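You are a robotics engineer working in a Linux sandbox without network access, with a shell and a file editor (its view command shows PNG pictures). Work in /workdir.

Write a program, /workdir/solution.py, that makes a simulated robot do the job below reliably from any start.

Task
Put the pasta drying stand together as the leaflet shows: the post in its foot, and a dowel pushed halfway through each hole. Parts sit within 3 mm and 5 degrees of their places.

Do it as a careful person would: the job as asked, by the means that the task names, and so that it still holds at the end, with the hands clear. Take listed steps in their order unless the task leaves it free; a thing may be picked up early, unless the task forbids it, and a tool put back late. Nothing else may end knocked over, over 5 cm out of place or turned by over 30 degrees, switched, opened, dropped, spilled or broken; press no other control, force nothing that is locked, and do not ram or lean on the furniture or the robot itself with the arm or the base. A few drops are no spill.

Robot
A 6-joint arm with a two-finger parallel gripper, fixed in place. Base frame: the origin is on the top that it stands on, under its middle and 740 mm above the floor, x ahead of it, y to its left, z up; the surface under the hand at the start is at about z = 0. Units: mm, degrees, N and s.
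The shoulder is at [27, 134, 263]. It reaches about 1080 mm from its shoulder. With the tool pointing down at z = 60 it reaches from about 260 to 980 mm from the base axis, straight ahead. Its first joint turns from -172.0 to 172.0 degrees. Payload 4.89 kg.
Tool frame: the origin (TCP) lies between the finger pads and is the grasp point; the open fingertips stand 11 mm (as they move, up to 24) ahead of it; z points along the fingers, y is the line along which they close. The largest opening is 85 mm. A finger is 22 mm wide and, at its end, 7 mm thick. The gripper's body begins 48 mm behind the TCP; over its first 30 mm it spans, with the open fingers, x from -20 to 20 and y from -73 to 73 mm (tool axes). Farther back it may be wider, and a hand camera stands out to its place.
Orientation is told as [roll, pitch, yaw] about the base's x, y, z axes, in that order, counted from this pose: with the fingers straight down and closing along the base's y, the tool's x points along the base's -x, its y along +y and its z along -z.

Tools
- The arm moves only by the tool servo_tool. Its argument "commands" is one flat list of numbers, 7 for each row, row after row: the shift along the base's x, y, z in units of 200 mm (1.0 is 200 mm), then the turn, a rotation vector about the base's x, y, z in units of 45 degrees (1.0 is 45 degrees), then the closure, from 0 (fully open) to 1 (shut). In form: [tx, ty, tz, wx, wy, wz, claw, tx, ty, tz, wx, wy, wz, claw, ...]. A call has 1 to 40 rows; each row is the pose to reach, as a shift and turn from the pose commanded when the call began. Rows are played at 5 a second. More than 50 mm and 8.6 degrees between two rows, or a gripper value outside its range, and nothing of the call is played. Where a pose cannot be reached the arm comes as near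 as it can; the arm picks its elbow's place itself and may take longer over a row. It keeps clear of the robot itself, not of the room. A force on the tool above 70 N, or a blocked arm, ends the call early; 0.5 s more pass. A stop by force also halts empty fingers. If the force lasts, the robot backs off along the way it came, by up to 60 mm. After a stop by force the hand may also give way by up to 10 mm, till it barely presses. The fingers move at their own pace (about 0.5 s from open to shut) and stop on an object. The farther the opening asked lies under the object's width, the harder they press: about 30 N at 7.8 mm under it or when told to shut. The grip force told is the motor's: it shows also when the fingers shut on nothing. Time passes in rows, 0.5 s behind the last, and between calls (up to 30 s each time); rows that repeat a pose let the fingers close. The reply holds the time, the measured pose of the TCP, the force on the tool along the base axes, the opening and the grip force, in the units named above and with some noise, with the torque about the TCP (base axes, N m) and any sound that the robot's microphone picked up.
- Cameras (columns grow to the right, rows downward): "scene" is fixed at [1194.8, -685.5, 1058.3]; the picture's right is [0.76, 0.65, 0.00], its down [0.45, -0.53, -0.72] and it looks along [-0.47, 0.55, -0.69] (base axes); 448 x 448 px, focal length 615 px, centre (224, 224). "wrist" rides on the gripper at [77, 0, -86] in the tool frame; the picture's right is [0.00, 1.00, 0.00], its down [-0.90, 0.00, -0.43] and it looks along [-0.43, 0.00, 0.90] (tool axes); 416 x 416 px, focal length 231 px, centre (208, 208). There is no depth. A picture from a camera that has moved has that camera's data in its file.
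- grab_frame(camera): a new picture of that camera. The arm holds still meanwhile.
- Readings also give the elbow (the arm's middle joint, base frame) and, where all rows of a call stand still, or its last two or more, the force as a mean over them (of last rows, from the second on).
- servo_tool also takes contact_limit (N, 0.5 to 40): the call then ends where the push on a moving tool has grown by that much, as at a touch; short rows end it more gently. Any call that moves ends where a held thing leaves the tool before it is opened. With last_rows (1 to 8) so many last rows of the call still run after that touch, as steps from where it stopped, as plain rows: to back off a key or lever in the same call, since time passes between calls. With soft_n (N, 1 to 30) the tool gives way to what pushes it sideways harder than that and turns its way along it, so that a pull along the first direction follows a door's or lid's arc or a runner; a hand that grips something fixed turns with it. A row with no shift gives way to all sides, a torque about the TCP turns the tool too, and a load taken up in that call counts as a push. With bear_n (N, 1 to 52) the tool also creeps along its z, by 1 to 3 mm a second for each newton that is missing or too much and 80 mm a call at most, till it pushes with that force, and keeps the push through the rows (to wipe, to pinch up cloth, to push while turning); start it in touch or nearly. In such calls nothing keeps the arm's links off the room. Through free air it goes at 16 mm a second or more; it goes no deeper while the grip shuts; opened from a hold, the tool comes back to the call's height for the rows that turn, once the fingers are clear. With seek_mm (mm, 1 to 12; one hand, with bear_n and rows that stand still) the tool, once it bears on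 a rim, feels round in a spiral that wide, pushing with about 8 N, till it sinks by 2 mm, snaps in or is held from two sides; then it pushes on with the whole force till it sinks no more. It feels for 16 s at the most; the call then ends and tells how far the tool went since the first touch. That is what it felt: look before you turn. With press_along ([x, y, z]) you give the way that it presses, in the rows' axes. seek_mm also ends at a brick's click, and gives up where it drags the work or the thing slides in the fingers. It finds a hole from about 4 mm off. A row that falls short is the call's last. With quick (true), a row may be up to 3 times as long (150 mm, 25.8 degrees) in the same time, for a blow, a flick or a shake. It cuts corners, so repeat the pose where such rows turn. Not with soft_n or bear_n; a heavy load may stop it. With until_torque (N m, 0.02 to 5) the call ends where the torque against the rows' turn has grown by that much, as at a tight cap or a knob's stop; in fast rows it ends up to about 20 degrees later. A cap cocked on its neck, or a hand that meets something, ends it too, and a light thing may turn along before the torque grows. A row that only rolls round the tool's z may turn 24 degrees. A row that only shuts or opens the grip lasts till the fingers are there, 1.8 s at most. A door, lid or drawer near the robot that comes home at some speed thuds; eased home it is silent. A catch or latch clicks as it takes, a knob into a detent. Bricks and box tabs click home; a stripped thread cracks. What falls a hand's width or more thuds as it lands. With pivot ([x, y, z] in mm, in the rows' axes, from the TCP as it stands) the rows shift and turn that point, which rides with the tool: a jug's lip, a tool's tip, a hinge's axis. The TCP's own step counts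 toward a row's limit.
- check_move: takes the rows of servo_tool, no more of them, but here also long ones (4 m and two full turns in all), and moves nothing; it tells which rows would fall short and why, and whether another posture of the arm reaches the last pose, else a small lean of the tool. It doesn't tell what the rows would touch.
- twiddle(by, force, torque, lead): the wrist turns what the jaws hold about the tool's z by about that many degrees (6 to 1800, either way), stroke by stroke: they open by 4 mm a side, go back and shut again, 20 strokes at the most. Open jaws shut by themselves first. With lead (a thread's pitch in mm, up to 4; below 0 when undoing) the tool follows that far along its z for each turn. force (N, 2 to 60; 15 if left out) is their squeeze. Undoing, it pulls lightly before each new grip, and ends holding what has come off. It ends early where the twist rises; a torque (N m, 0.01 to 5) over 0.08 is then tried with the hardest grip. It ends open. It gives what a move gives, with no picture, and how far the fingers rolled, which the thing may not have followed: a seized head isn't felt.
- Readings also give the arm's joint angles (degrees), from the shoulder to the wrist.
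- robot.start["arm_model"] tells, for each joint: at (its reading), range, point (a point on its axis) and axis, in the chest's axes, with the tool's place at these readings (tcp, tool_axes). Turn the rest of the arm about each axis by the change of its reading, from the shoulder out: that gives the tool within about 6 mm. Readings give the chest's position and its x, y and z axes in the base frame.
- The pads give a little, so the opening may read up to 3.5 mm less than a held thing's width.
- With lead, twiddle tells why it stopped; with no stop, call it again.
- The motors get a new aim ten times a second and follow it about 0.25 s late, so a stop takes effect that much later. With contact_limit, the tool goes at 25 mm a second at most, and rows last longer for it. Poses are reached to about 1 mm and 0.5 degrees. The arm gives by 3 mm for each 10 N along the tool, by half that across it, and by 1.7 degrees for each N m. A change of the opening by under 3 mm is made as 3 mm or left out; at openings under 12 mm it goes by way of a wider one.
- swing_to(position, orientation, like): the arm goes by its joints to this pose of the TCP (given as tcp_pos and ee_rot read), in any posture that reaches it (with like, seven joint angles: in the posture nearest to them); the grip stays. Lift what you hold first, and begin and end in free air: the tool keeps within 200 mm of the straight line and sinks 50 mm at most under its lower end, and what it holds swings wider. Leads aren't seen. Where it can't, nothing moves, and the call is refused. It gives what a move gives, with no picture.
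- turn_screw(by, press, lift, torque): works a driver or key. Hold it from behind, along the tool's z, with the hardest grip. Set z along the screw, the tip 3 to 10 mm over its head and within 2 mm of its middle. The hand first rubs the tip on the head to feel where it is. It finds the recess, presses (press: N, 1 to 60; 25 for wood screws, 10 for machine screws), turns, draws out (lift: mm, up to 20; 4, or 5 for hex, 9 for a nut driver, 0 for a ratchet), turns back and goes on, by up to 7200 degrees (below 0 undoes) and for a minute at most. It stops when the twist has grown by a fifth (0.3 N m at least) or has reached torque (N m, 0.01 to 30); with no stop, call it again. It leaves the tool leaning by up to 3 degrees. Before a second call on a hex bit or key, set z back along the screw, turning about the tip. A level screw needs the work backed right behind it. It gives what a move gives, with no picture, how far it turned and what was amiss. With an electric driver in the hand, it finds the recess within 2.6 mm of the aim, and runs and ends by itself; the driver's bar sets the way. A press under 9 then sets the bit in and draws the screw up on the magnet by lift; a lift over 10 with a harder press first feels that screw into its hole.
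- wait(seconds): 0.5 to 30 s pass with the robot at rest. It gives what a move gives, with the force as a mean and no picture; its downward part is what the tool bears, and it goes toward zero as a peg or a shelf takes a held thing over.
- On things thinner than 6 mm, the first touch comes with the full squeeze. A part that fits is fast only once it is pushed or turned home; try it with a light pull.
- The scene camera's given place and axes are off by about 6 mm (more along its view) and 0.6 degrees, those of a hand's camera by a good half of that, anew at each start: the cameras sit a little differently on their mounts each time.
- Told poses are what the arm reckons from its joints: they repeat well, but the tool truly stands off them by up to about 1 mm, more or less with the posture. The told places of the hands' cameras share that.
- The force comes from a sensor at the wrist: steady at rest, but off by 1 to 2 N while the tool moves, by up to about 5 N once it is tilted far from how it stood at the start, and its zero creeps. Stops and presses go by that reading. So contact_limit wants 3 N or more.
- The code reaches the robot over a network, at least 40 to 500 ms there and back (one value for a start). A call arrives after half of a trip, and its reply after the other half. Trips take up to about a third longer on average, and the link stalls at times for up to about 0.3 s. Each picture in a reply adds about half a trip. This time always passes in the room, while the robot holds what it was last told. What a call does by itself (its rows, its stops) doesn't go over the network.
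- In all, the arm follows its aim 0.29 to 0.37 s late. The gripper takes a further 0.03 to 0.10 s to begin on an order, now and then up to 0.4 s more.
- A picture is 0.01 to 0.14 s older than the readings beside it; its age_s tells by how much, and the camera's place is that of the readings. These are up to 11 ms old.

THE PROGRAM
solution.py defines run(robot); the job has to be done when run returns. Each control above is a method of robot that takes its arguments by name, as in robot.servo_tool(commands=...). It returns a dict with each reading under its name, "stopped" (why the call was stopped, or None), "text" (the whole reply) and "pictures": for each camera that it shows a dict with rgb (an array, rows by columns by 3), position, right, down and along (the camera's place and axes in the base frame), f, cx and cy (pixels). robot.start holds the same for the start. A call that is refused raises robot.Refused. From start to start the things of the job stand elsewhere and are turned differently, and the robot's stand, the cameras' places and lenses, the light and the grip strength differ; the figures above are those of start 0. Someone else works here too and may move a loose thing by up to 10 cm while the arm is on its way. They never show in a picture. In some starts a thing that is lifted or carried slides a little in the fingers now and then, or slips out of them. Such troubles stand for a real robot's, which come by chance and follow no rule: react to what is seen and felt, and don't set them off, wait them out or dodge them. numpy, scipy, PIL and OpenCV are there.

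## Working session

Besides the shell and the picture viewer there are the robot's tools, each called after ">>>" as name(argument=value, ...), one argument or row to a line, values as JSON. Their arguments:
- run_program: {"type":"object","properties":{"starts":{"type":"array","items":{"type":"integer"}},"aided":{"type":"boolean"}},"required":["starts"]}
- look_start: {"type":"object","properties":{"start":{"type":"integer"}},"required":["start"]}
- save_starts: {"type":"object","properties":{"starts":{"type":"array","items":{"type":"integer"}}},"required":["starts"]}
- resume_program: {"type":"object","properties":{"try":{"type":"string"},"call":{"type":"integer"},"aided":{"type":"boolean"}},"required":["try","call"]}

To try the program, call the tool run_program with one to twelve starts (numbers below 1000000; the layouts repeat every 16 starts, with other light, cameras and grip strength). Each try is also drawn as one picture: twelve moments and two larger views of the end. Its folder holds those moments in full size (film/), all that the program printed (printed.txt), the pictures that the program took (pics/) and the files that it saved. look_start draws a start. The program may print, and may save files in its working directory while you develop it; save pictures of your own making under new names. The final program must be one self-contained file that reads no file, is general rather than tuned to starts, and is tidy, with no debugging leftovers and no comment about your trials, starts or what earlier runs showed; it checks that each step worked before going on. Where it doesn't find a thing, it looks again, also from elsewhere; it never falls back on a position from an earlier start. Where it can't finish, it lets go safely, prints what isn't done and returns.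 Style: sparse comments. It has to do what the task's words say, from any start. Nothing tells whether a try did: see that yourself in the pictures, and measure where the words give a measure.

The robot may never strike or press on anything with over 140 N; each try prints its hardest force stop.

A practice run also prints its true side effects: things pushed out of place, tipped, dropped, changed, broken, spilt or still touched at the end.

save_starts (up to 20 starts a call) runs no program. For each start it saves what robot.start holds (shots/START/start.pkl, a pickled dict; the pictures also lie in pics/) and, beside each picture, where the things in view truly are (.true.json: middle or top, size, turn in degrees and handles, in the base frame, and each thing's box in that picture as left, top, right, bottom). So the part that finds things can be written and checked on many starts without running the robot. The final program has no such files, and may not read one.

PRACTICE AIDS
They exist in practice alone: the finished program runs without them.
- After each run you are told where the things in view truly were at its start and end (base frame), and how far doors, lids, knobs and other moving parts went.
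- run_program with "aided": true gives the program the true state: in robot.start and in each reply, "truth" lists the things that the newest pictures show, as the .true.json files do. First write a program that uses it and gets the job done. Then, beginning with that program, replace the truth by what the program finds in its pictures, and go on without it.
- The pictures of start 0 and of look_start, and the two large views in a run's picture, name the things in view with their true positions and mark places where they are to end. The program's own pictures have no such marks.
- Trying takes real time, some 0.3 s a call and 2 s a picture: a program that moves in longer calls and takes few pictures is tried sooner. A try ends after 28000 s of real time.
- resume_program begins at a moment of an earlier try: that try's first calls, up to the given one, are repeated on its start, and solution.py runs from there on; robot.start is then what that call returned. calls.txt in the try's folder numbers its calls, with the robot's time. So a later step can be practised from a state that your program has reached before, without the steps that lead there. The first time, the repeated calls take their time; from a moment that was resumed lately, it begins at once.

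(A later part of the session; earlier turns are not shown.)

```bash
cd /workdir && cat src/p6*.py; cat dev.py; cat stub.py
```

```text
def hand_turn(yaw, lean, roll=0.0):
    """The tool pointing down, with the camera looking towards yaw, the fingers leaning that way, rolled about it."""
    return turn(yaw * Z) @ turn(roll * X) @ turn(-lean * Y) @ DOWN


def grip_pose(point, R, ahead, opening, floor=1.5):
    """The tool with the point between its pads, drawn back as needed to keep the shutting tips above the floor."""
    length = fingertip(opening - 13)
    tips = box_corners((-11, 11), (-opening / 2 - 7, opening / 2 + 7), (length - ahead,))
    ahead += max(0, floor - point[2] - np.min(tips @ R[2])) / max(-R[2, 2], 0.1)
    return pose(point - ahead * R[:, 2], R) if ahead < length - 1.2 else None


def finger_gap(grasp, opening, points):
    """How near the fingers and their links come to the points."""
    local, half = place(inverse(grasp), np.vstack([points, -1000 * Z])), opening / 2
    return min(box_distance(local, (-11, -half - 8, -60), (11, half + 8, 22)).min(),
               box_distance(local, (-15, -half - 30, -90), (15, half + 30, -22)).min())


def drawn_back(T, distance):
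    return shifted(T, -distance * T[:3, 2])


def lifted(T):
    return drawn_back(shifted(T, 40 * Z), 35)


def cheapest(options, works=lambda option: True):
    """Of (cost, option) pairs, the option of the lowest finite cost that works, or None."""
    ranked = sorted((pair for pair in options if pair[0] < np.inf), key=lambda pair: pair[0])
    return next((option for _, option in ranked[:6] if works(option)), None)


class Arm:
    """Moves the tool and takes pictures."""

    def __init__(self, robot):
        self.robot, self.reply = robot, robot.start
        self.kin = Kinematics(robot.start)
        self.room = Room(self.kin)
        self.goal = self.tool
        self.opening = FULL_OPENING
        self.load = None
        self.failures = 0
        self.mount = inverse(self.tool) @ camera_pose(robot.start["pictures"]["wrist"])

    @property
    def tool(self):
        return tool_pose(self.reply)

    @property
    def joints(self):
        return np.delete(self.reply["joint angles"], 2)

    @property
    def width(self):
        return self.reply["grip_width"]

    def play(self, poses, learn=0.5, **options):
        """Runs through the poses; False if the arm was stopped. learn: how much of a miss to make up for later."""
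        poses = list(poses)
        while poses:
            spins = [turn_between(self.goal, T) for T in poses[:40]]
            count = next((i for i, spin in enumerate(spins) if np.linalg.norm(spin) > 150), len(spins))
            rows = [np.r_[(T[:3, 3] - self.goal[:3, 3]) / 200, spin / 45, 1 - self.opening / FULL_OPENING]
                    for T, spin in zip(poses[:count], spins)]
            self.reply = self.robot.servo_tool(commands=[float(v) for v in np.concatenate(rows)], **options)
            self.goal, poses = poses[count - 1], poses[count:]
            miss, twist = self.tool[:3, 3] - self.goal[:3, 3], turn_between(self.goal, self.tool)
            if self.reply["stopped"] or np.linalg.norm(miss) > 8 or np.linalg.norm(twist) > 4:
                self.goal = self.tool
                return False
            if not poses:
                self.goal = pose(self.goal[:3, 3] + learn * miss, turn(learn * twist) @ self.goal[:3, :3])
        return True

    def slide(self, *corners, step=25.0, **options):
        """Straight moves through the corners."""
        poses = [T for a, b in zip((self.goal,) + corners, corners) for T in line(a, b, step)]
        return self.play(poses + poses[-1:] * 2, **options)

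    def bear(self, poses, force, **options):
        """Runs through the poses while pressing downward."""
        self.play(poses, bear_n=force, press_along=[0, 0, -1], **options)
        self.goal = self.tool

    def can_travel(self, T, opening, load=None, start=None):
        start = self.joints if start is None else self.kin.solve(start)[0]
        return self.room.route(start, self.kin.solve(T)[0], opening, load) is not None

    def travel(self, T):
        """A planned move through free air."""
        for _ in range(3):
            way = self.room.route(self.joints, self.kin.solve(T)[0], self.width, self.load)
            if way is not None:
                break
        else:
            raise Trouble("no free way for the arm")
        step, angle = (42, 7.5) if self.load is None else (28, 5.5)
        fine = np.vstack([np.linspace(a, b, 4, endpoint=False) for a, b in zip(way, way[1:])])
        poses, last, before = [], self.goal, self.goal
        for ahead in list(self.kin.forward(fine)[0]) + [T]:
            if (np.linalg.norm(ahead[:3, 3] - last[:3, 3]) > step
                    or np.linalg.norm(turn_between(last, ahead)) > angle) and before is not last:
                poses += line(last, before, 45, 8)
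                last = before
            before = ahead
        if not self.play(poses + line(last, T, 15, 3) + [T]):
            raise Trouble("the arm was stopped on its way (%s)" % self.reply["stopped"])

    def set_opening(self, opening):
        self.opening = min(opening, FULL_OPENING)
        self.play([self.goal] * 3, learn=0)

    def force(self):
        return np.array(self.reply.get("mean force", self.reply["ft_force"]))

    def rest_force(self):
        self.play([self.goal] * 5, learn=0)
        return self.force()

    def look(self):
        return View(self.robot.grab_frame(camera="wrist")["pictures"]["wrist"], self.mount, self.tool, self.width)

    def overview(self):
        picture = self.robot.grab_frame(camera="scene")["pictures"]["scene"]
        return View(picture, camera_pose(picture))

    def look_at(self, target, distances, yaws=np.arange(0, 360, 15), leans=(-10, 5, -25), spot=(0, -0.38)):
        """Takes a picture from the handiest free place, with the target at that spot in it or else beside the load.
        Earlier distances and leans are preferred."""
        sides = spot[:1] if self.load is None else (-0.4, 0.4)
        rays = [self.mount[:3, :3] @ unit(np.array([side, spot[1], 1])) for side in sides]
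        options, costs = [], []
        for (i, distance), (j, lean), roll, yaw, ray in itertools.product(
                enumerate(distances), enumerate(leans), (0, 15, -15), yaws, rays):
            R = hand_turn(yaw, lean, roll)
            options.append(pose(target - R @ (self.mount[:3, 3] + distance * ray), R))
            costs.append(400 * (i + j + (roll != 0)))
        q = self.kin.solve(options)
        gaps = self.room.clearance(q, self.width, self.load)
        costs = np.where(gaps > 22, costs + self.room.effort(self.joints, q) + 15 * np.maximum(50 - gaps, 0), np.inf)
        for best in np.argsort(costs + self.whim(len(costs)) * 40)[:4]:
            if costs[best] < np.inf and self.room.route(self.joints, q[best], self.width, self.load) is not None:
                self.travel(options[best])
                return self.look()
        raise Trouble("no free place to look from")

    def whim(self, count=None):
        """Random extra costs, so that a step which failed is not done the same way again."""
        return self.room.random.uniform(0, 12 * self.failures, count)


import sys,time,pickle,functools,inspect; sys.path.insert(0,'/workdir')
import full as F
from full import *
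import dbg
np.set_printoptions(precision=1,suppress=True,linewidth=220)
OUT=open('out.txt','w'); S=dict(n=0,depth=0,truth=None,t0=time.time(),log=[],fits=[])
def log(*a): print('  '*S['depth']+' '.join(str(x) for x in a),file=OUT,flush=True)
NAMES={id(getattr(F,n)):n for n in 'HELD_POST DOWEL_SIDES POST BARE_POST SEATED_POST DISC FOOT DOWEL HELD_DOWEL'.split()}
TN=dict(HELD_POST='drilled post',DOWEL_SIDES='dowel',STAND='drilled post',POST='drilled post',BARE_POST='drilled post',SEATED_POST='drilled post',DISC='round foot',FOOT='round foot',DOWEL='dowel',HELD_DOWEL='dowel',LEAFLET='leaflet')
def plan_drop(k):
    J=S['job']; a=J.arm
    fr=[f.function for f in inspect.stack(0)[2:8]]
    if a.load is None or fr[1]!='travel': return False
    key=len(J.filled) if 'aim' in fr else 'post' if 'seat_post' in fr else None
    if key not in S['drops']: return False
    rows=np.reshape(k['commands'],(-1,7))
    T=[pose(a.goal[:3,3]+r[:3]*200,turn(r[3:6]*45)@a.goal[:3,:3]) for r in rows]
    ok=[i for i,t in enumerate(T) if J.room.inside(place(t,a.load[5,:3]))>70]
    if not ok or (len(rows)==40 and S['rng'].random()<0.3): return False
    i=S['rng'].choice(ok); S['drops'].remove(key); log('TEST DROP',key,place(T[i],a.load[5,:3]))
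    extra=np.tile(rows[i],(9,1)); extra[:5,6]=0.72 if key!='post' else 0.4
    k['commands']=[float(v) for v in np.vstack([rows[:min(i+1,31)],extra]).ravel()] if i<31 else None
    if k['commands'] is None: k['commands']=[float(v) for v in rows.ravel()]; S['drops'].append(key); log('(not now)'); return False
    return True
def hook(robot):
    for name in ('servo_tool','grab_frame','wait'):
        def w(f=getattr(robot,name),name=name,**k):
            drop=name=='servo_tool' and S['drops'] and plan_drop(k)
            r=f(**k); S['n']+=1
            if drop: r['stopped']='test drop'
            if name=='grab_frame':
                S['truth']=r.get('truth'); r['pictures'][k['camera']]['n']=S['n']; r['pictures'][k['camera']]['truth']=r.get('truth')
            elif r['stopped'] or 'out of reach' in r['text'] or 'sound' in r['text'] or 'hear' in r['text']: log('#%d'%S['n'],'STOP',r['stopped'],[l for l in r['text'].split('\n') if l.split(':')[0] not in('time_s','ee_rot','ft_torque','grasp_force','elbow','chest position','chest axes',"joints allow a turn about the tool's z of")])
            elif S.get('verbose') and name=='servo_tool': log('#%d'%S['n'],np.array(r['tcp_pos']),'F',np.array(r.get('mean force',r['ft_force'])),'w',r['grip_width'],'T',r['ft_torque'])
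            return r
        setattr(robot,name,w)
    vi=View.__init__
    def init(self,picture,mount,tool=None,opening=None):
        vi(self,picture,mount,tool,opening); self.n=picture.get('n',0); self.truth=picture.get('truth'); S['log'].append((self.n,picture,mount,tool,opening))
    View.__init__=init
    f0=F.fit
    def fit(model,views,T,frame,spread,reaches=(5,3,2)):
        R,s=f0(model,views,T,frame,spread,reaches); n=NAMES.get(id(model),'LEAFLET' if model.contrast is F.paler else 'STAND')
        st=[f.function for f in inspect.stack(0)[1:4]]
        S['fits'].append((n,[v.n for v in views],T,frame,spread,reaches,R,s,st))
        if not any(x.startswith('find_') for x in st): log('fit',n,[v.n for v in views],'share %.2f'%s,'moved',(inverse(frame)@R@inverse(T)@frame)[:3,3],turn_between(T,R)@frame[:3,:3],cmp(n,R,views[-1].truth))
        return R,s
    F.fit=fit
    def cmp(n,R,truth):
        c=[t for t in truth or [] if t['name']==TN[n]]
        if not c or R is None: return ''
        p=place(R,{'LEAFLET':(0,96,133),'DISC':(0,0,14),'FOOT':(0,0,14)}.get(n,(0,0,0)))
        t=min(c,key=lambda t:np.linalg.norm(p-t['centre']))
        return 'ERR %s yaw %.1f/%.1f true %s tilt %.1f true %s'%(p-t['centre'],azimuth(R[:3,0]),azimuth(R[:3,2]),t['yaw'],np.degrees(np.arccos(np.clip(R[2,2],-1,1))),t['tilt'])
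    for fn,n in (('find_post','POST'),('find_leaflet','LEAFLET'),('find_dowels','DOWEL')):
        def w(views,*a,f=getattr(F,fn),fn=fn,n=n):
            r0=r=f(views,*a); r=r[0] if fn=='find_post' else r; vs=views if isinstance(views,list) else [views]
            tr=[t for v in vs for t in v.truth or []]
            log(fn,[v.n for v in vs],'none' if r is None else ' | '.join(str(x[:3,3])+cmp(n,x,tr)[:24] for x in (r if isinstance(r,list) else [r])),'%.2f'%r0[1] if fn=='find_post' else ''); return r0
        setattr(F,fn,w)
    for name,f in list(vars(Job).items()):
        if inspect.isfunction(f) and name not in('__init__','note_obstacles','hole_frame','aim_pose','locate_foot','fit_disc','seat_for','tilt','pick_options','hardest_first','stand_shapes','post_grasps','plan_insertion','persist','do','look_down','plan_nudge','things','dowel_points','can_pick','hide_stand','plan_direct','fit_seated'):
            def w(self,*a,f=f,name=name,**k):
                log('>',name,[x for x in a if isinstance(x,(int,float,tuple))],'#%d'%S['n'],'%.0fs'%(time.time()-S['t0'])); S['depth']+=1
                v=S.get('verbose'); S['verbose']=v or name in('push','lower_post','take','make_room','grip_in_place','centre_dowel')
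                try:
                    r=f(self,*a,**k)
                    if name=='plan_dowel' and r: log('=',(r[0]@r[1])[:3,3],r[3:] if r[4] else ('MOVE',(r[3]@r[1])[:3,3]),'slope %.1f'%np.degrees((r[0]@r[1])[2,2]),'draw',(r[2][1]-r[2][0])[:3,3])
                    if name=='plan_post': log('=',place(inverse(self.post),r[0][:3,3]),'z',r[0][:3,2]@self.post[:3,:3],r[0][:3,2],'aside',r[1] is not None)
                    if name in('measure_dowel','push','lower_post','calibrate'): log('=',r if name in('push','lower_post') else {k:round(float(x),1) for k,x in self.filled.items()})
                    return r
                except Trouble as e: log('!!',e); raise
                finally: S['depth']-=1; S['verbose']=v
            setattr(Job,name,w)
class Abort(Exception): pass
def run(robot,budget=9,drops=()):
    hook(robot); S['drops']=list(drops); S['rng']=np.random.default_rng()
    ji=Job.__init__
    def init(self,robot): ji(self,robot); S['job']=self
    Job.__init__=init
    lg=Job.let_go; S['lg']=0
    def let_go(self):
        S['lg']+=1
        if S['lg']>budget: raise Abort()
        lg(self)
    Job.let_go=let_go
    try: F.run(robot)
    except Abort: print('ABORTED')
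    except Exception:
        import traceback; traceback.print_exc(file=OUT); print('CRASH',traceback.format_exc()[-300:])
    finally:
        pickle.dump(dict(log=S['log'],fits=S['fits']),open('log.pkl','wb')); print('real time %.0f s, cpu %.0f s'%(time.time()-S['t0'],time.process_time()))
import sys; sys.path.insert(0,'/workdir')
from dev import run
```

```bash
cd /workdir && sed -n 1,470p src/p7_job.py
```

```text
def rod_frame(T, flip):
    """A frame with x along a rod, or against it, and z as nearly upward as can be."""
    x = T[:3, 2] * (-1 if flip else 1)
    y = unit(np.cross(Z if abs(x[2]) < 0.9 else X, x))
    return np.column_stack([x, y, np.cross(x, y)])


def dowel_in(hole, depth, pitch=0.0, roll=0.0, yaw=0.0):
    """A dowel on the x axis of a hole's frame, its tip this far past the post's axis and dipping by pitch."""
    line_frame = hole @ pose(rotation=turn(yaw * Z) @ turn(pitch * Y) @ turn(roll * X))
    return line_frame @ lying((depth - DOWEL_HALF) * X, 0)


def droop(offset):
    """How far a dowel that sits off the middle of its hole tips over, in degrees."""
    return 1.5 * np.sign(offset) * (abs(offset) > POST_R)


def seated_dowel(k, offset):
    """The pose in the post's frame of a dowel that lies in hole k."""
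    return dowel_in(shifted(hole_pose(k), -0.3 * Z), DOWEL_HALF + offset, droop(offset))


def dowel_hold(lean, tip, ahead=15.0):
    """A dowel's pose in the tool frame, with its tip this far from the fingers."""
    R = hand_turn(0, lean)
    return inverse(pose(-ahead * R[:, 2], R)) @ lying((tip - DOWEL_HALF) * X, 0)


def lean_for_sight(eye, lean, tip):
    """This lean, or more if the camera needs it to see the held dowel's tip past the palm."""
    def dip(point):
        return np.degrees(np.arctan2(point[2] - eye[2], eye[0] - point[0]))

    while dip(place(dowel_hold(lean, tip), DOWEL_HALF * Z)) < dip((PALM_HALF, 0, PALM_Z)) + 3.5:
        lean += 1
    return lean


def on_a_rest(dowel):
    return lies_at(dowel, REST_Z)


def force_limit(height):
    """A level push at this height that neither slides nor tips the stand."""
    return min(1.5, 290 / height)


class Job:
    # Ways to hold a dowel: the tool's lean, the length ahead of the fingers, how near they can come to the post's axis.
    GRIPS = ((25, 178, 48), (20, 145, 55), (12, 105, 70))
    EASY_ROLLS, STEEP_ROLLS = (0, 8, -8, 16, -16), (24, -24, 32, -32, 40, -40)
    # Ways to look at the foot: the tool's yaw and lean, the distance, the foot's spot in the picture.
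    FOOT_VIEWS = ((-110, -10, 330, (0, 0.25)), (-80, 0, 300, (0.5, -0.3)), (-50, 15, 230, (0, -0.4)),
                  (-10, -30, 300, (-0.5, -0.3)), (30, -10, 200, (0, -0.4)), (60, -20, 300, (0.5, -0.4)),
                  (100, 12, 300, (-0.5, -0.3)), (130, -25, 320, (0, 0.25)))
    SHOULDER_SWEEP = 232.0
    NEARLY_CENTRED, CENTRED = 15.0, 1.3
    # A dowel whose tip is this far past the post's axis stays in its hole by itself.
    SAFE_DEPTH = 25.0
    # The height of the post's pivot in the socket, and its play there in degrees.
    PIVOT_Z, PLAY = 15.0, 2.0

    def __init__(self, robot):
        self.arm = Arm(robot)
        self.room = self.arm.room
        self.foot = self.post = self.clutter = self.way_back = None
        self.seated = self.spilled = False
        self.grips = self.GRIPS
        self.loose = []
        self.filled = {}
        self.give = np.zeros(len(HOLES))

    def persist(self, name, step, *args, tries=5):
        """Does a step, again if it fails or a fit breaks down; False if it never worked."""
        for failures in range(tries):
            self.arm.failures = failures
            try:
                step(*args)
                return True
            except (Trouble, ValueError, self.arm.robot.Refused) as trouble:
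                print("%s: %s" % (name, trouble))
                self.let_go()
        return False

    def note_obstacles(self, filled=None):
        upright = self.post is not None and self.post[2, 2] > 0.9
        self.room.rods = [(*rod_ends(self.post, POST_HALF - 15), POST_R)] if upright else []
        self.room.rods += [(*rod_ends(self.post @ seated_dowel(*entry), DOWEL_HALF), DOWEL_R)
                           for entry in (self.filled if filled is None else filled).items()]

    def note_spill(self):
        """Once a part has got away or been put back, loose ones are sought anew and not taken to lie level."""
        self.spilled = True
        if self.seated:
            self.loose = []

    def things(self):
        """Points on the table that the holders and the foot cover."""
        disc = np.multiply.outer(np.arange(FOOT_R, 0, -8), heading(np.arange(0, 360, 3.0))).reshape(-1, 3)
        return np.vstack([self.clutter, self.foot[:3, 3] + disc]) * (1, 1, 0)

    def dowel_points(self, but=None):
        """Points along the loose dowels."""
        ends = [rod_ends(T, DOWEL_HALF) for T in self.loose if but is None or not same_dowel(T, but)]
        return np.reshape([np.linspace(a, b, 60) for a, b in ends], (-1, 3))

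    # Finding things

    def rise(self, middle):
        arm = self.arm
        up = max(0.0, 380 - arm.goal[2, 3]) * Z
        for inward in (0, 0.3, 0.6):
            T = shifted(arm.goal, up + inward * up[2] * unit((middle - arm.goal[:3, 3]) * (1, 1, 0)))
            if self.room.clearance(arm.kin.solve(T), arm.width)[0] > 12:
                break
        arm.slide(T, step=40)

    def look_down(self, q1, radius, yaw):
        """A picture from high up, with the first joint as near to q1 as is free."""
        arm = self.arm
        for q1 in np.linspace(max(q1, -103), max(arm.joints[0], -103), 12):
            position = arm.kin.base * (1, 1, 0) + radius * heading(q1) + arm.kin.side_wrist * heading(q1 + 90) + 480 * Z
            T = pose(position, hand_turn(q1 + yaw, -10))
            if self.room.clearance(arm.kin.solve(T), arm.width)[0] > 50:
                arm.travel(T)
                break
        view = arm.look()
        view.set_mount(arm.mount, 14)
        return view

    def look_round(self, middle):
        arm = self.arm
        way = (middle - arm.kin.base)[:2]
        q1 = azimuth(way) - np.degrees(np.arcsin(min(1, arm.kin.side_wrist / np.linalg.norm(way))))
        arm.set_opening(FULL_OPENING)
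        return [self.look_down(q1 + arm.room.random.uniform(-5, 5) * arm.failures, radius, yaw + arm.whim() / 3)
                for radius, yaw in ((520, 135), (720, 45), (720, -45), (520, -135))]

    def find_layout(self):
        """Finds the foot, the post, the leaflet and the wall. Returns the views that show them."""
        arm, room = self.arm, self.room
        scene = arm.overview()
        middle = scene.point_at(scene.centre, 0)
        score, foot = spot_foot([scene], middle, 700)[0]
        middle = foot if score > 0.5 else middle
        self.rise(middle)
        views = [self.look_down(arm.joints[0], radius, yaw) for radius, yaw in ((470, 95), (560, 150))]
        if room.leaflet is None:
            room.leaflet = find_leaflet(views, arm.kin.base)
        views += self.look_round(middle)
        score, middle = spot_foot(views, middle, 600)[0]
        if score < 0.6:
            raise Trouble("the foot was not found")
        mount, self.foot, _ = fit_mount(views, arm.mount, middle)
        for view in views:
            view.set_mount(mount, 14)
        leaflet, (self.post, share) = find_leaflet(views, middle), find_post(views, middle, 800)
        if leaflet is None or share < 0.45:
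            raise Trouble("the %s was not found" % ("leaflet" if leaflet is None else "post"))
        room.leaflet, room.wall, room.ceiling = leaflet, spot_wall(views, middle, leaflet), room.CLUTTER
        self.note_obstacles()
        return views

    def survey(self):
        """Finds the parts and what stands in the way, and learns how the hand's camera sits."""
        for _ in range(3):
            views = self.find_layout()
            if not self.make_room():
                break
        self.calibrate()
        for view in views:
            view.set_mount(self.arm.mount, 4)
        middle = self.foot[:3, 3]
        self.loose, self.clutter = spot_dowels(views, middle, 800), spot_grey(views, middle, 520)

    def make_room(self):
        """Eases the leaflet back if its corner stands in the way of the arm's shoulder; False if it does not."""
        arm, room = self.arm, self.room
        radii = np.linalg.norm((place(room.leaflet, LEAFLET_TOP) - arm.kin.base)[:, :2], axis=1)
        if radii.min() > self.SHOULDER_SWEEP - 5:
            return False
        back, options = room.leaflet[:3, 1], []
        for along, lean, yaw, roll in itertools.product((150, 125, 100, 70), (15, 25), (0, 25, -25), range(-45, 46, 9)):
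            R = hand_turn(azimuth(back) + yaw, lean, roll)
            point = place(room.leaflet, (along * (-1, 1)[np.argmin(radii)], 65, 110))
            touch = pose(point - fingertip(0) * R[:, 2], R)
            way = [shifted(touch, 40 * Z - 40 * back), shifted(touch, -35 * back)]
            swing = abs(np.nan_to_num(arm.kin.solve(touch)[0, 0]) - arm.joints[0])
            cost = room.work_cost(way, 0) + (150 - along + abs(yaw)) / 5 + abs(roll) / 9 + swing
            options.append((cost, way + [touch]))
        way = cheapest(options, lambda way: arm.can_travel(way[0], 0))
        if way is None:
            raise Trouble("the leaflet is in the way of the arm")
        arm.set_opening(0)
        arm.travel(way[0])
        arm.slide(way[1])
        arm.slide(shifted(way[2], min(55, self.SHOULDER_SWEEP - radii.min() - 4) * back), step=5, contact_limit=15)
        arm.slide(way[0])
        arm.set_opening(FULL_OPENING)
        return True

    def calibrate(self):
        arm = self.arm
        middle, views = self.foot[:3, 3] * (1, 1, 0), []
        out = azimuth(middle - arm.kin.base)
        for yaw, lean, distance, spot in self.FOOT_VIEWS:
            try:
                views.append(arm.look_at(middle + FOOT_TOP * Z, distance + np.array([0, 60, 130]),
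                                         out + yaw + np.array([-15, 0, 15]), (lean, -10), spot))
            except Trouble:
                continue
        if len(views) < 5:
            raise Trouble("too few views of the foot")
        mount, foot, share = fit_mount(views, arm.mount, spot_foot(views, middle, 250)[0][1])
        if share < 0.85:
            raise Trouble("the views of the foot disagree")
        arm.mount, self.foot = mount, foot
        self.grips = [(lean_for_sight(mount[:3, 3], lean, tip), tip, nearest) for lean, tip, nearest in self.GRIPS]

    def fit_disc(self, views, middle, reaches):
        """Fits the foot's rim where the rest of the stand leaves it in sight."""
        foot = pose(middle, self.foot[:3, :3])
        if self.seated:
            post = pose(np.append(middle[:2], SEAT_Z), self.post[:3, :3])
            views = [view.without([place(post, shape) for shape in self.stand_shapes()], 1) for view in views]
        return fit_resting(DISC, views, foot, reaches)

    def locate_foot(self, view):
        """Follows the foot in a view; True if it has moved."""
        middle = self.foot[:3, 3]
        foot, share = self.fit_disc([view], middle, (5, 3, 2))
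        if share < 0.7:
            guesses = [middle] + [at for _, at in spot_foot([view], middle, 280)]
            guesses += spot_upright([view], middle, 200) if self.seated else []
            fits = [self.fit_disc([view], self.fit_disc([view], at, (12, 8, 5))[0][:3, 3], (4, 2)) for at in guesses]
            foot, share = max(fits + [(foot, share)], key=lambda pair: pair[1])
            if share < 0.55:
                raise Trouble("the foot was not found")
        moved = np.linalg.norm((foot - self.foot)[:2, 3])
        if not self.seated:
            guess = spot_socket([view], foot[:3, 3]) if moved > 5 else foot
            foot = fit_resting(FOOT, [view], guess, (3, 2, 2), roll=4)[0]
        if moved > 2 or abs(wrap(turn_between(self.foot, foot)[2], 90)) > 2.5:
            self.foot = foot
        return moved > 5

    # Taking and letting go

    def take(self, grasp, lift, width, feel=0.0):
        """Grips and lifts a thing of this width. feel: how far below the grasp to feel for the table."""
        arm, opening = self.arm, self.arm.opening
        arm.slide(drawn_back(grasp, 35))
        if not arm.slide(shifted(grasp, -feel * Z), step=5, contact_limit=6):
            # The fingertips reach forward as they shut, and would wedge on what they touch.
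            arm.slide(shifted(arm.goal, (fingertip(width) - fingertip(opening) + 0.6) * Z))
        if np.linalg.norm((arm.tool - grasp)[:3, 3]) > 3.5:
            raise Trouble("the fingers met something")
        arm.set_opening(0)
        if abs(arm.width - width + 1) > 3:
            raise Trouble("the fingers closed on nothing, or on something else")
        self.way_back = ([grasp] + lift, opening)
        if not arm.slide(*lift, step=12):
            raise Trouble("it did not come up")

    def release(self, opening, distance=60):
        arm = self.arm
        arm.set_opening(opening)
        arm.load = self.way_back = None
        ways = [drawn_back(arm.goal, distance), shifted(arm.goal, distance * Z), drawn_back(arm.goal, distance / 3)]
        free = [T for T in ways if self.room.work_cost([arm.goal, T], opening) < np.inf]
        arm.slide((free + ways[-1:])[0], step=15)

    def let_go(self):
        """Lays down what is held where it came from, and gets the fingers clear."""
        arm = self.arm
        if self.way_back is not None:
            self.note_spill()
        if self.way_back is not None and arm.width > 5:
            way, opening = self.way_back
            try:
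                arm.travel(way[-1])
            except Trouble:
                way = [shifted(arm.goal, -arm.goal[2, 3] * Z)]
            arm.slide(*way[::-1], step=5, contact_limit=4)
            self.release(opening)
        elif arm.opening < FULL_OPENING:
            self.release(max(arm.opening, arm.width + 14))

    def handy_place(self, rod, grasp, radius, things, grips):
        """A tool pose that lays the grasped rod on free table, or None.
        There it must be easy to take by one of the grips: (way along it, the tool's yaw and lean, cost)."""
        room, options, held = self.room, [], inverse(grasp) @ rod
        level, opening = swung(rod, radius * Z, rod[:3, 2] * (1, 1, 0)), 2 * radius + 12
        steps, near = np.arange(-360, 361, 30), cKDTree(things[:, :2])
        for x, y, yaw in itertools.product(steps, steps, range(0, 360, 20)):
            T = level_pose(self.foot[:3, 3] + (x, y, 0), yaw) @ level
            axis = np.linspace(*rod_ends(T, POST_HALF), 15)
            gap = near.query(axis[:, :2], distance_upper_bound=70)[0].min()
            if (gap > radius + 21 and room.inside(axis).min() > 5 * radius + 15
                    and room.fixed_distances(np.vstack([axis, axis + 30 * Z])).min() > 38):
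                tools = [T @ inverse(held)]
                tools += [grip_pose(place(T, along * Z), rod_frame(T, False) @ hand_turn(*angles), 8, opening, 0)
                          for along, *angles, _ in grips]
                costs = [room.work_cost([drawn_back(tool, 80), tool, lifted(tool)], opening) for tool in tools]
                cost = costs[0] + min(np.add(costs[1:], [grip[-1] for grip in grips]))
                cost += max(0, 60 - gap) + np.hypot(x, y) / 50 + abs(wrap(yaw)) / 30
                options.append((cost + self.arm.whim(), tools[0]))
        load = rod_spheres(held, POST_HALF, radius)
        return cheapest(options, lambda T: self.arm.can_travel(lifted(T), 2 * radius, load))

    def lay_down(self, T, opening):
        """Lowers what is held to tool pose T, or till it touches."""
        arm = self.arm
        arm.travel(lifted(T))
        arm.slide(T, step=5, contact_limit=4)
        self.release(opening)

    def look_across(self, rod):
        """An oblique picture of a lying rod, which shows how high its ends are."""
        yaws = azimuth(rod[:3, 2]) + np.add.outer([90, 270], [0, -20, 20, -40, 40]).ravel()
        return self.arm.look_at(rod[:3, 3], (330, 400, 480), yaws, (25, 15, -30))

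    def grip_in_place(self, options, opening):
        """Shuts the fingers at the end of the cheapest way, which begins with two poses. Returns that way."""
        arm = self.arm
        way = cheapest(options, lambda way: arm.can_travel(way[0], opening))
        if way is None:
            raise Trouble("no way to reach it")
        arm.set_opening(opening)
        arm.travel(way[0])
        if not arm.slide(way[1], step=5, contact_limit=3):
            raise Trouble("the fingers met something")
        arm.set_opening(0)
        return way

    # The post

    def locate_post(self):
        """Finds the loose post from close by. Returns that view."""
        arm = self.arm
        for _ in range(4):
            if self.post is None:
                self.post = find_post(self.look_round(self.foot[:3, 3]), self.foot[:3, 3], 800)[0]
            self.note_obstacles()
            post, middle, self.post = self.post, self.post[:3, 3], None
            arm.set_opening(FULL_OPENING)
            if post[2, 2] > 0.9:
                view = arm.look_at(middle + 20 * Z, (290, 350, 430), leans=(25, 15, 35, 0))
            else:
                view = arm.look_at(middle, (290, 350, 420), leans=(-10, -25, 5))
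            post, share = find_post([view], middle, 300)
            doubtful = self.spilled or share < 0.7 or post_ends([view], post) < 0.5
            if doubtful and share > 0.25 and post[2, 2] < 0.9:
                post, share = fit_fallen_post([view, self.look_across(post)], post)
            if share > 0.45:
                self.post = post
                self.note_obstacles()
                return view
        raise Trouble("the post was not found")

    def seat_for(self, held):
        """The cheapest tool pose that has the held post in the socket, and its cost."""
        options = []
        for yaw in (0, 90, 180, 270):
            T = level_pose(np.append(self.foot[:2, 3], SEAT_Z), azimuth(self.foot[:3, 0]) + yaw) @ inverse(held)
            way = [shifted(T, 75 * Z), T, drawn_back(T, 60)]
            effort = self.room.effort(self.arm.joints, np.nan_to_num(self.arm.kin.solve(T)[0]))
            options.append((self.room.work_cost(way, 50) + effort / 200, T))
        return min(options, key=lambda pair: pair[0])

    def post_grasps(self, things):
        """(cost, grasp) for each way to get the fingers round the post, cheapest first. Best is a lean to the knob."""
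        post, options = self.post, []
        standing = post[2, 2] > 0.9
        things = things[rod_distance(things, *(rod_ends(post, POST_HALF) * (1, 1, 0) + [0 * Z, Z])) > POST_R + 2]
        things = things[np.linalg.norm((things - post[:3, 3])[:, :2], axis=1) < 220]
        things = np.vstack([things + z * Z for z in (8, 18, 28)])
        places, slants = (40, 20, 0, 60, -25, 85, -55, -90), (45, 35, 25, 12, -5, -22, -40)
        rolls = range(0, 360, 20) if standing else range(-21, 22, 7)
        for along, slant, yaw, roll in itertools.product(places, slants, (0, 180), rolls):
            lean = slant if yaw else -slant
            grasp = grip_pose(place(post, along * Z), rod_frame(post, False) @ hand_turn(yaw, lean, roll), 8, 46)
            if grasp is not None and lean < 30:
                cost = abs(along - 20) / 8 + max(0, abs(along) - 50) / 3 + (45 - abs(slant)) / 2 + yaw / 30
                cost += 6 * max(0, 6 - finger_gap(grasp, 46, things)) + (0 if standing else abs(roll) / 2)
                options.append((cost + self.arm.whim(), grasp))
        return sorted(options, key=lambda pair: pair[0])

    def plan_post(self, view):
        """A grasp of the post, and None if it suits the foot, or else a tool pose that lays the post down elsewhere."""
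        things = np.vstack([self.things(), spot_grey([view], self.post[:3, 3], 220), self.dowel_points()]) * (1, 1, 0)
        self.room.rods, direct, free = [], (60, None), []
        for cost, grasp in self.post_grasps(things):
            if cost < direct[0]:
                cost += self.room.work_cost([drawn_back(grasp, 80), grasp, lifted(grasp)], 46)
                free.append((cost, grasp))
            if cost < direct[0]:
                cost += self.seat_for(inverse(grasp) @ self.post)[0]
                direct = min(direct, (cost, grasp), key=lambda pair: pair[0])
        grasp, aside = direct[1], None
        if grasp is None and self.post[2, 2] < 0.9:
            grasp = cheapest(free, lambda grasp: self.arm.can_travel(drawn_back(grasp, 80), 46))
            if grasp is not None:
                aside = self.handy_place(self.post, grasp, POST_R, things, ((30, 0, -35, 0), (30, 0, -12, 8)))
        self.note_obstacles()
        if direct[1] is None and aside is None:
            raise Trouble("no way to take the post")
        return grasp, aside

    def take_post(self):
        """Returns the post's pose in the tool frame."""
        arm = self.arm
        for _ in range(3):
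            view = self.locate_post()
            grasp, aside = self.plan_post(view)
            arm.set_opening(46 if self.post[2, 2] < 0.9 else 60)
            arm.travel(drawn_back(grasp, 80))
            near = arm.look()
            post, share = fit_resting(POST, [near], self.post, (6, 3, 2), roll=3)
            if share < 0.45 or np.linalg.norm((post - self.post)[:3, 3]) > 8:
                raise Trouble("the post is not where it was")
            post = fit(POST, [view, near], post, post, (1, 1, 1, 0.3, 0.3, 3), (3, 2))[0]
            grasp = swung(self.post, post[:3, 3], post[:3, 2]) @ inverse(self.post) @ grasp
            self.post, self.room.rods, held = post, [], inverse(grasp) @ post
            self.take(grasp, [lifted(grasp)], 2 * POST_R)
            arm.load = rod_spheres(held, POST_HALF, POST_R)
            if aside is None:
                return held
            self.lay_down(aside, 46)
            self.post = aside @ held
        raise Trouble("the post lies awkwardly")

    def look_at_held_post(self, view, held):
        """The hold as the picture shows it. A slide along the post hardly shows there."""
        T = view.tool @ held
        frame = pose(view.tool[:3, 3], T[:3, :3])
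        guesses = [turned(T, tilt * view.tool[:3, 1], frame[:3, 3]) for tilt in (0, 4, -4, 8, -8)]
        seen, share = fit_any(HELD_POST, [view], guesses, frame, (0.3, 0.5, 1, 0.5, 2, 4), (14, 7, 4, 2), 0.6)
        if share < 0.4:
            raise Trouble("the post has shifted in the fingers")
        view.hide([place(seen, shape) for shape in POST.solids], 3)
        return inverse(view.tool) @ seen

    def wriggle(self, seat):
        """Twists the post to and fro on the socket, ever wider, until it sinks."""
        arm = self.arm

        def twist(*angles):
            arm.bear([turned(arm.goal, angle * Z, self.foot[:3, 3]) for angle in angles], 7)
            return arm.tool[2, 3]

        top = twist(0, 0, 0)
        for swing in (2, -4, 6, -8, 10, -12, 6):
            if twist(*np.linspace(0, swing, abs(swing) + 1), swing) < max(top - 3, seat[2, 3] + 3):
                twist(*np.sign(swing) * np.array([0, -0.5, -1, -1, -1.5, -2, -2, -1.5, -1, -1, -1, -1]))
                return

    def lower_post(self, seat):
        """Lowers the tenon into the socket, feeling for it if need be; True if the shoulder rests on the foot."""
        arm = self.arm
        arm.slide(shifted(seat, 45 * Z))
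        if arm.slide(shifted(seat, -15 * Z), step=2.5, contact_limit=4):
            return False
        touch = arm.tool[2, 3]
        for feel in ("twist", "seek", "twist", None):
            if arm.tool[2, 3] < seat[2, 3] + 10 or arm.tool[2, 3] < touch - 18:
                return True
            if feel == "twist":
                self.wriggle(seat)
```

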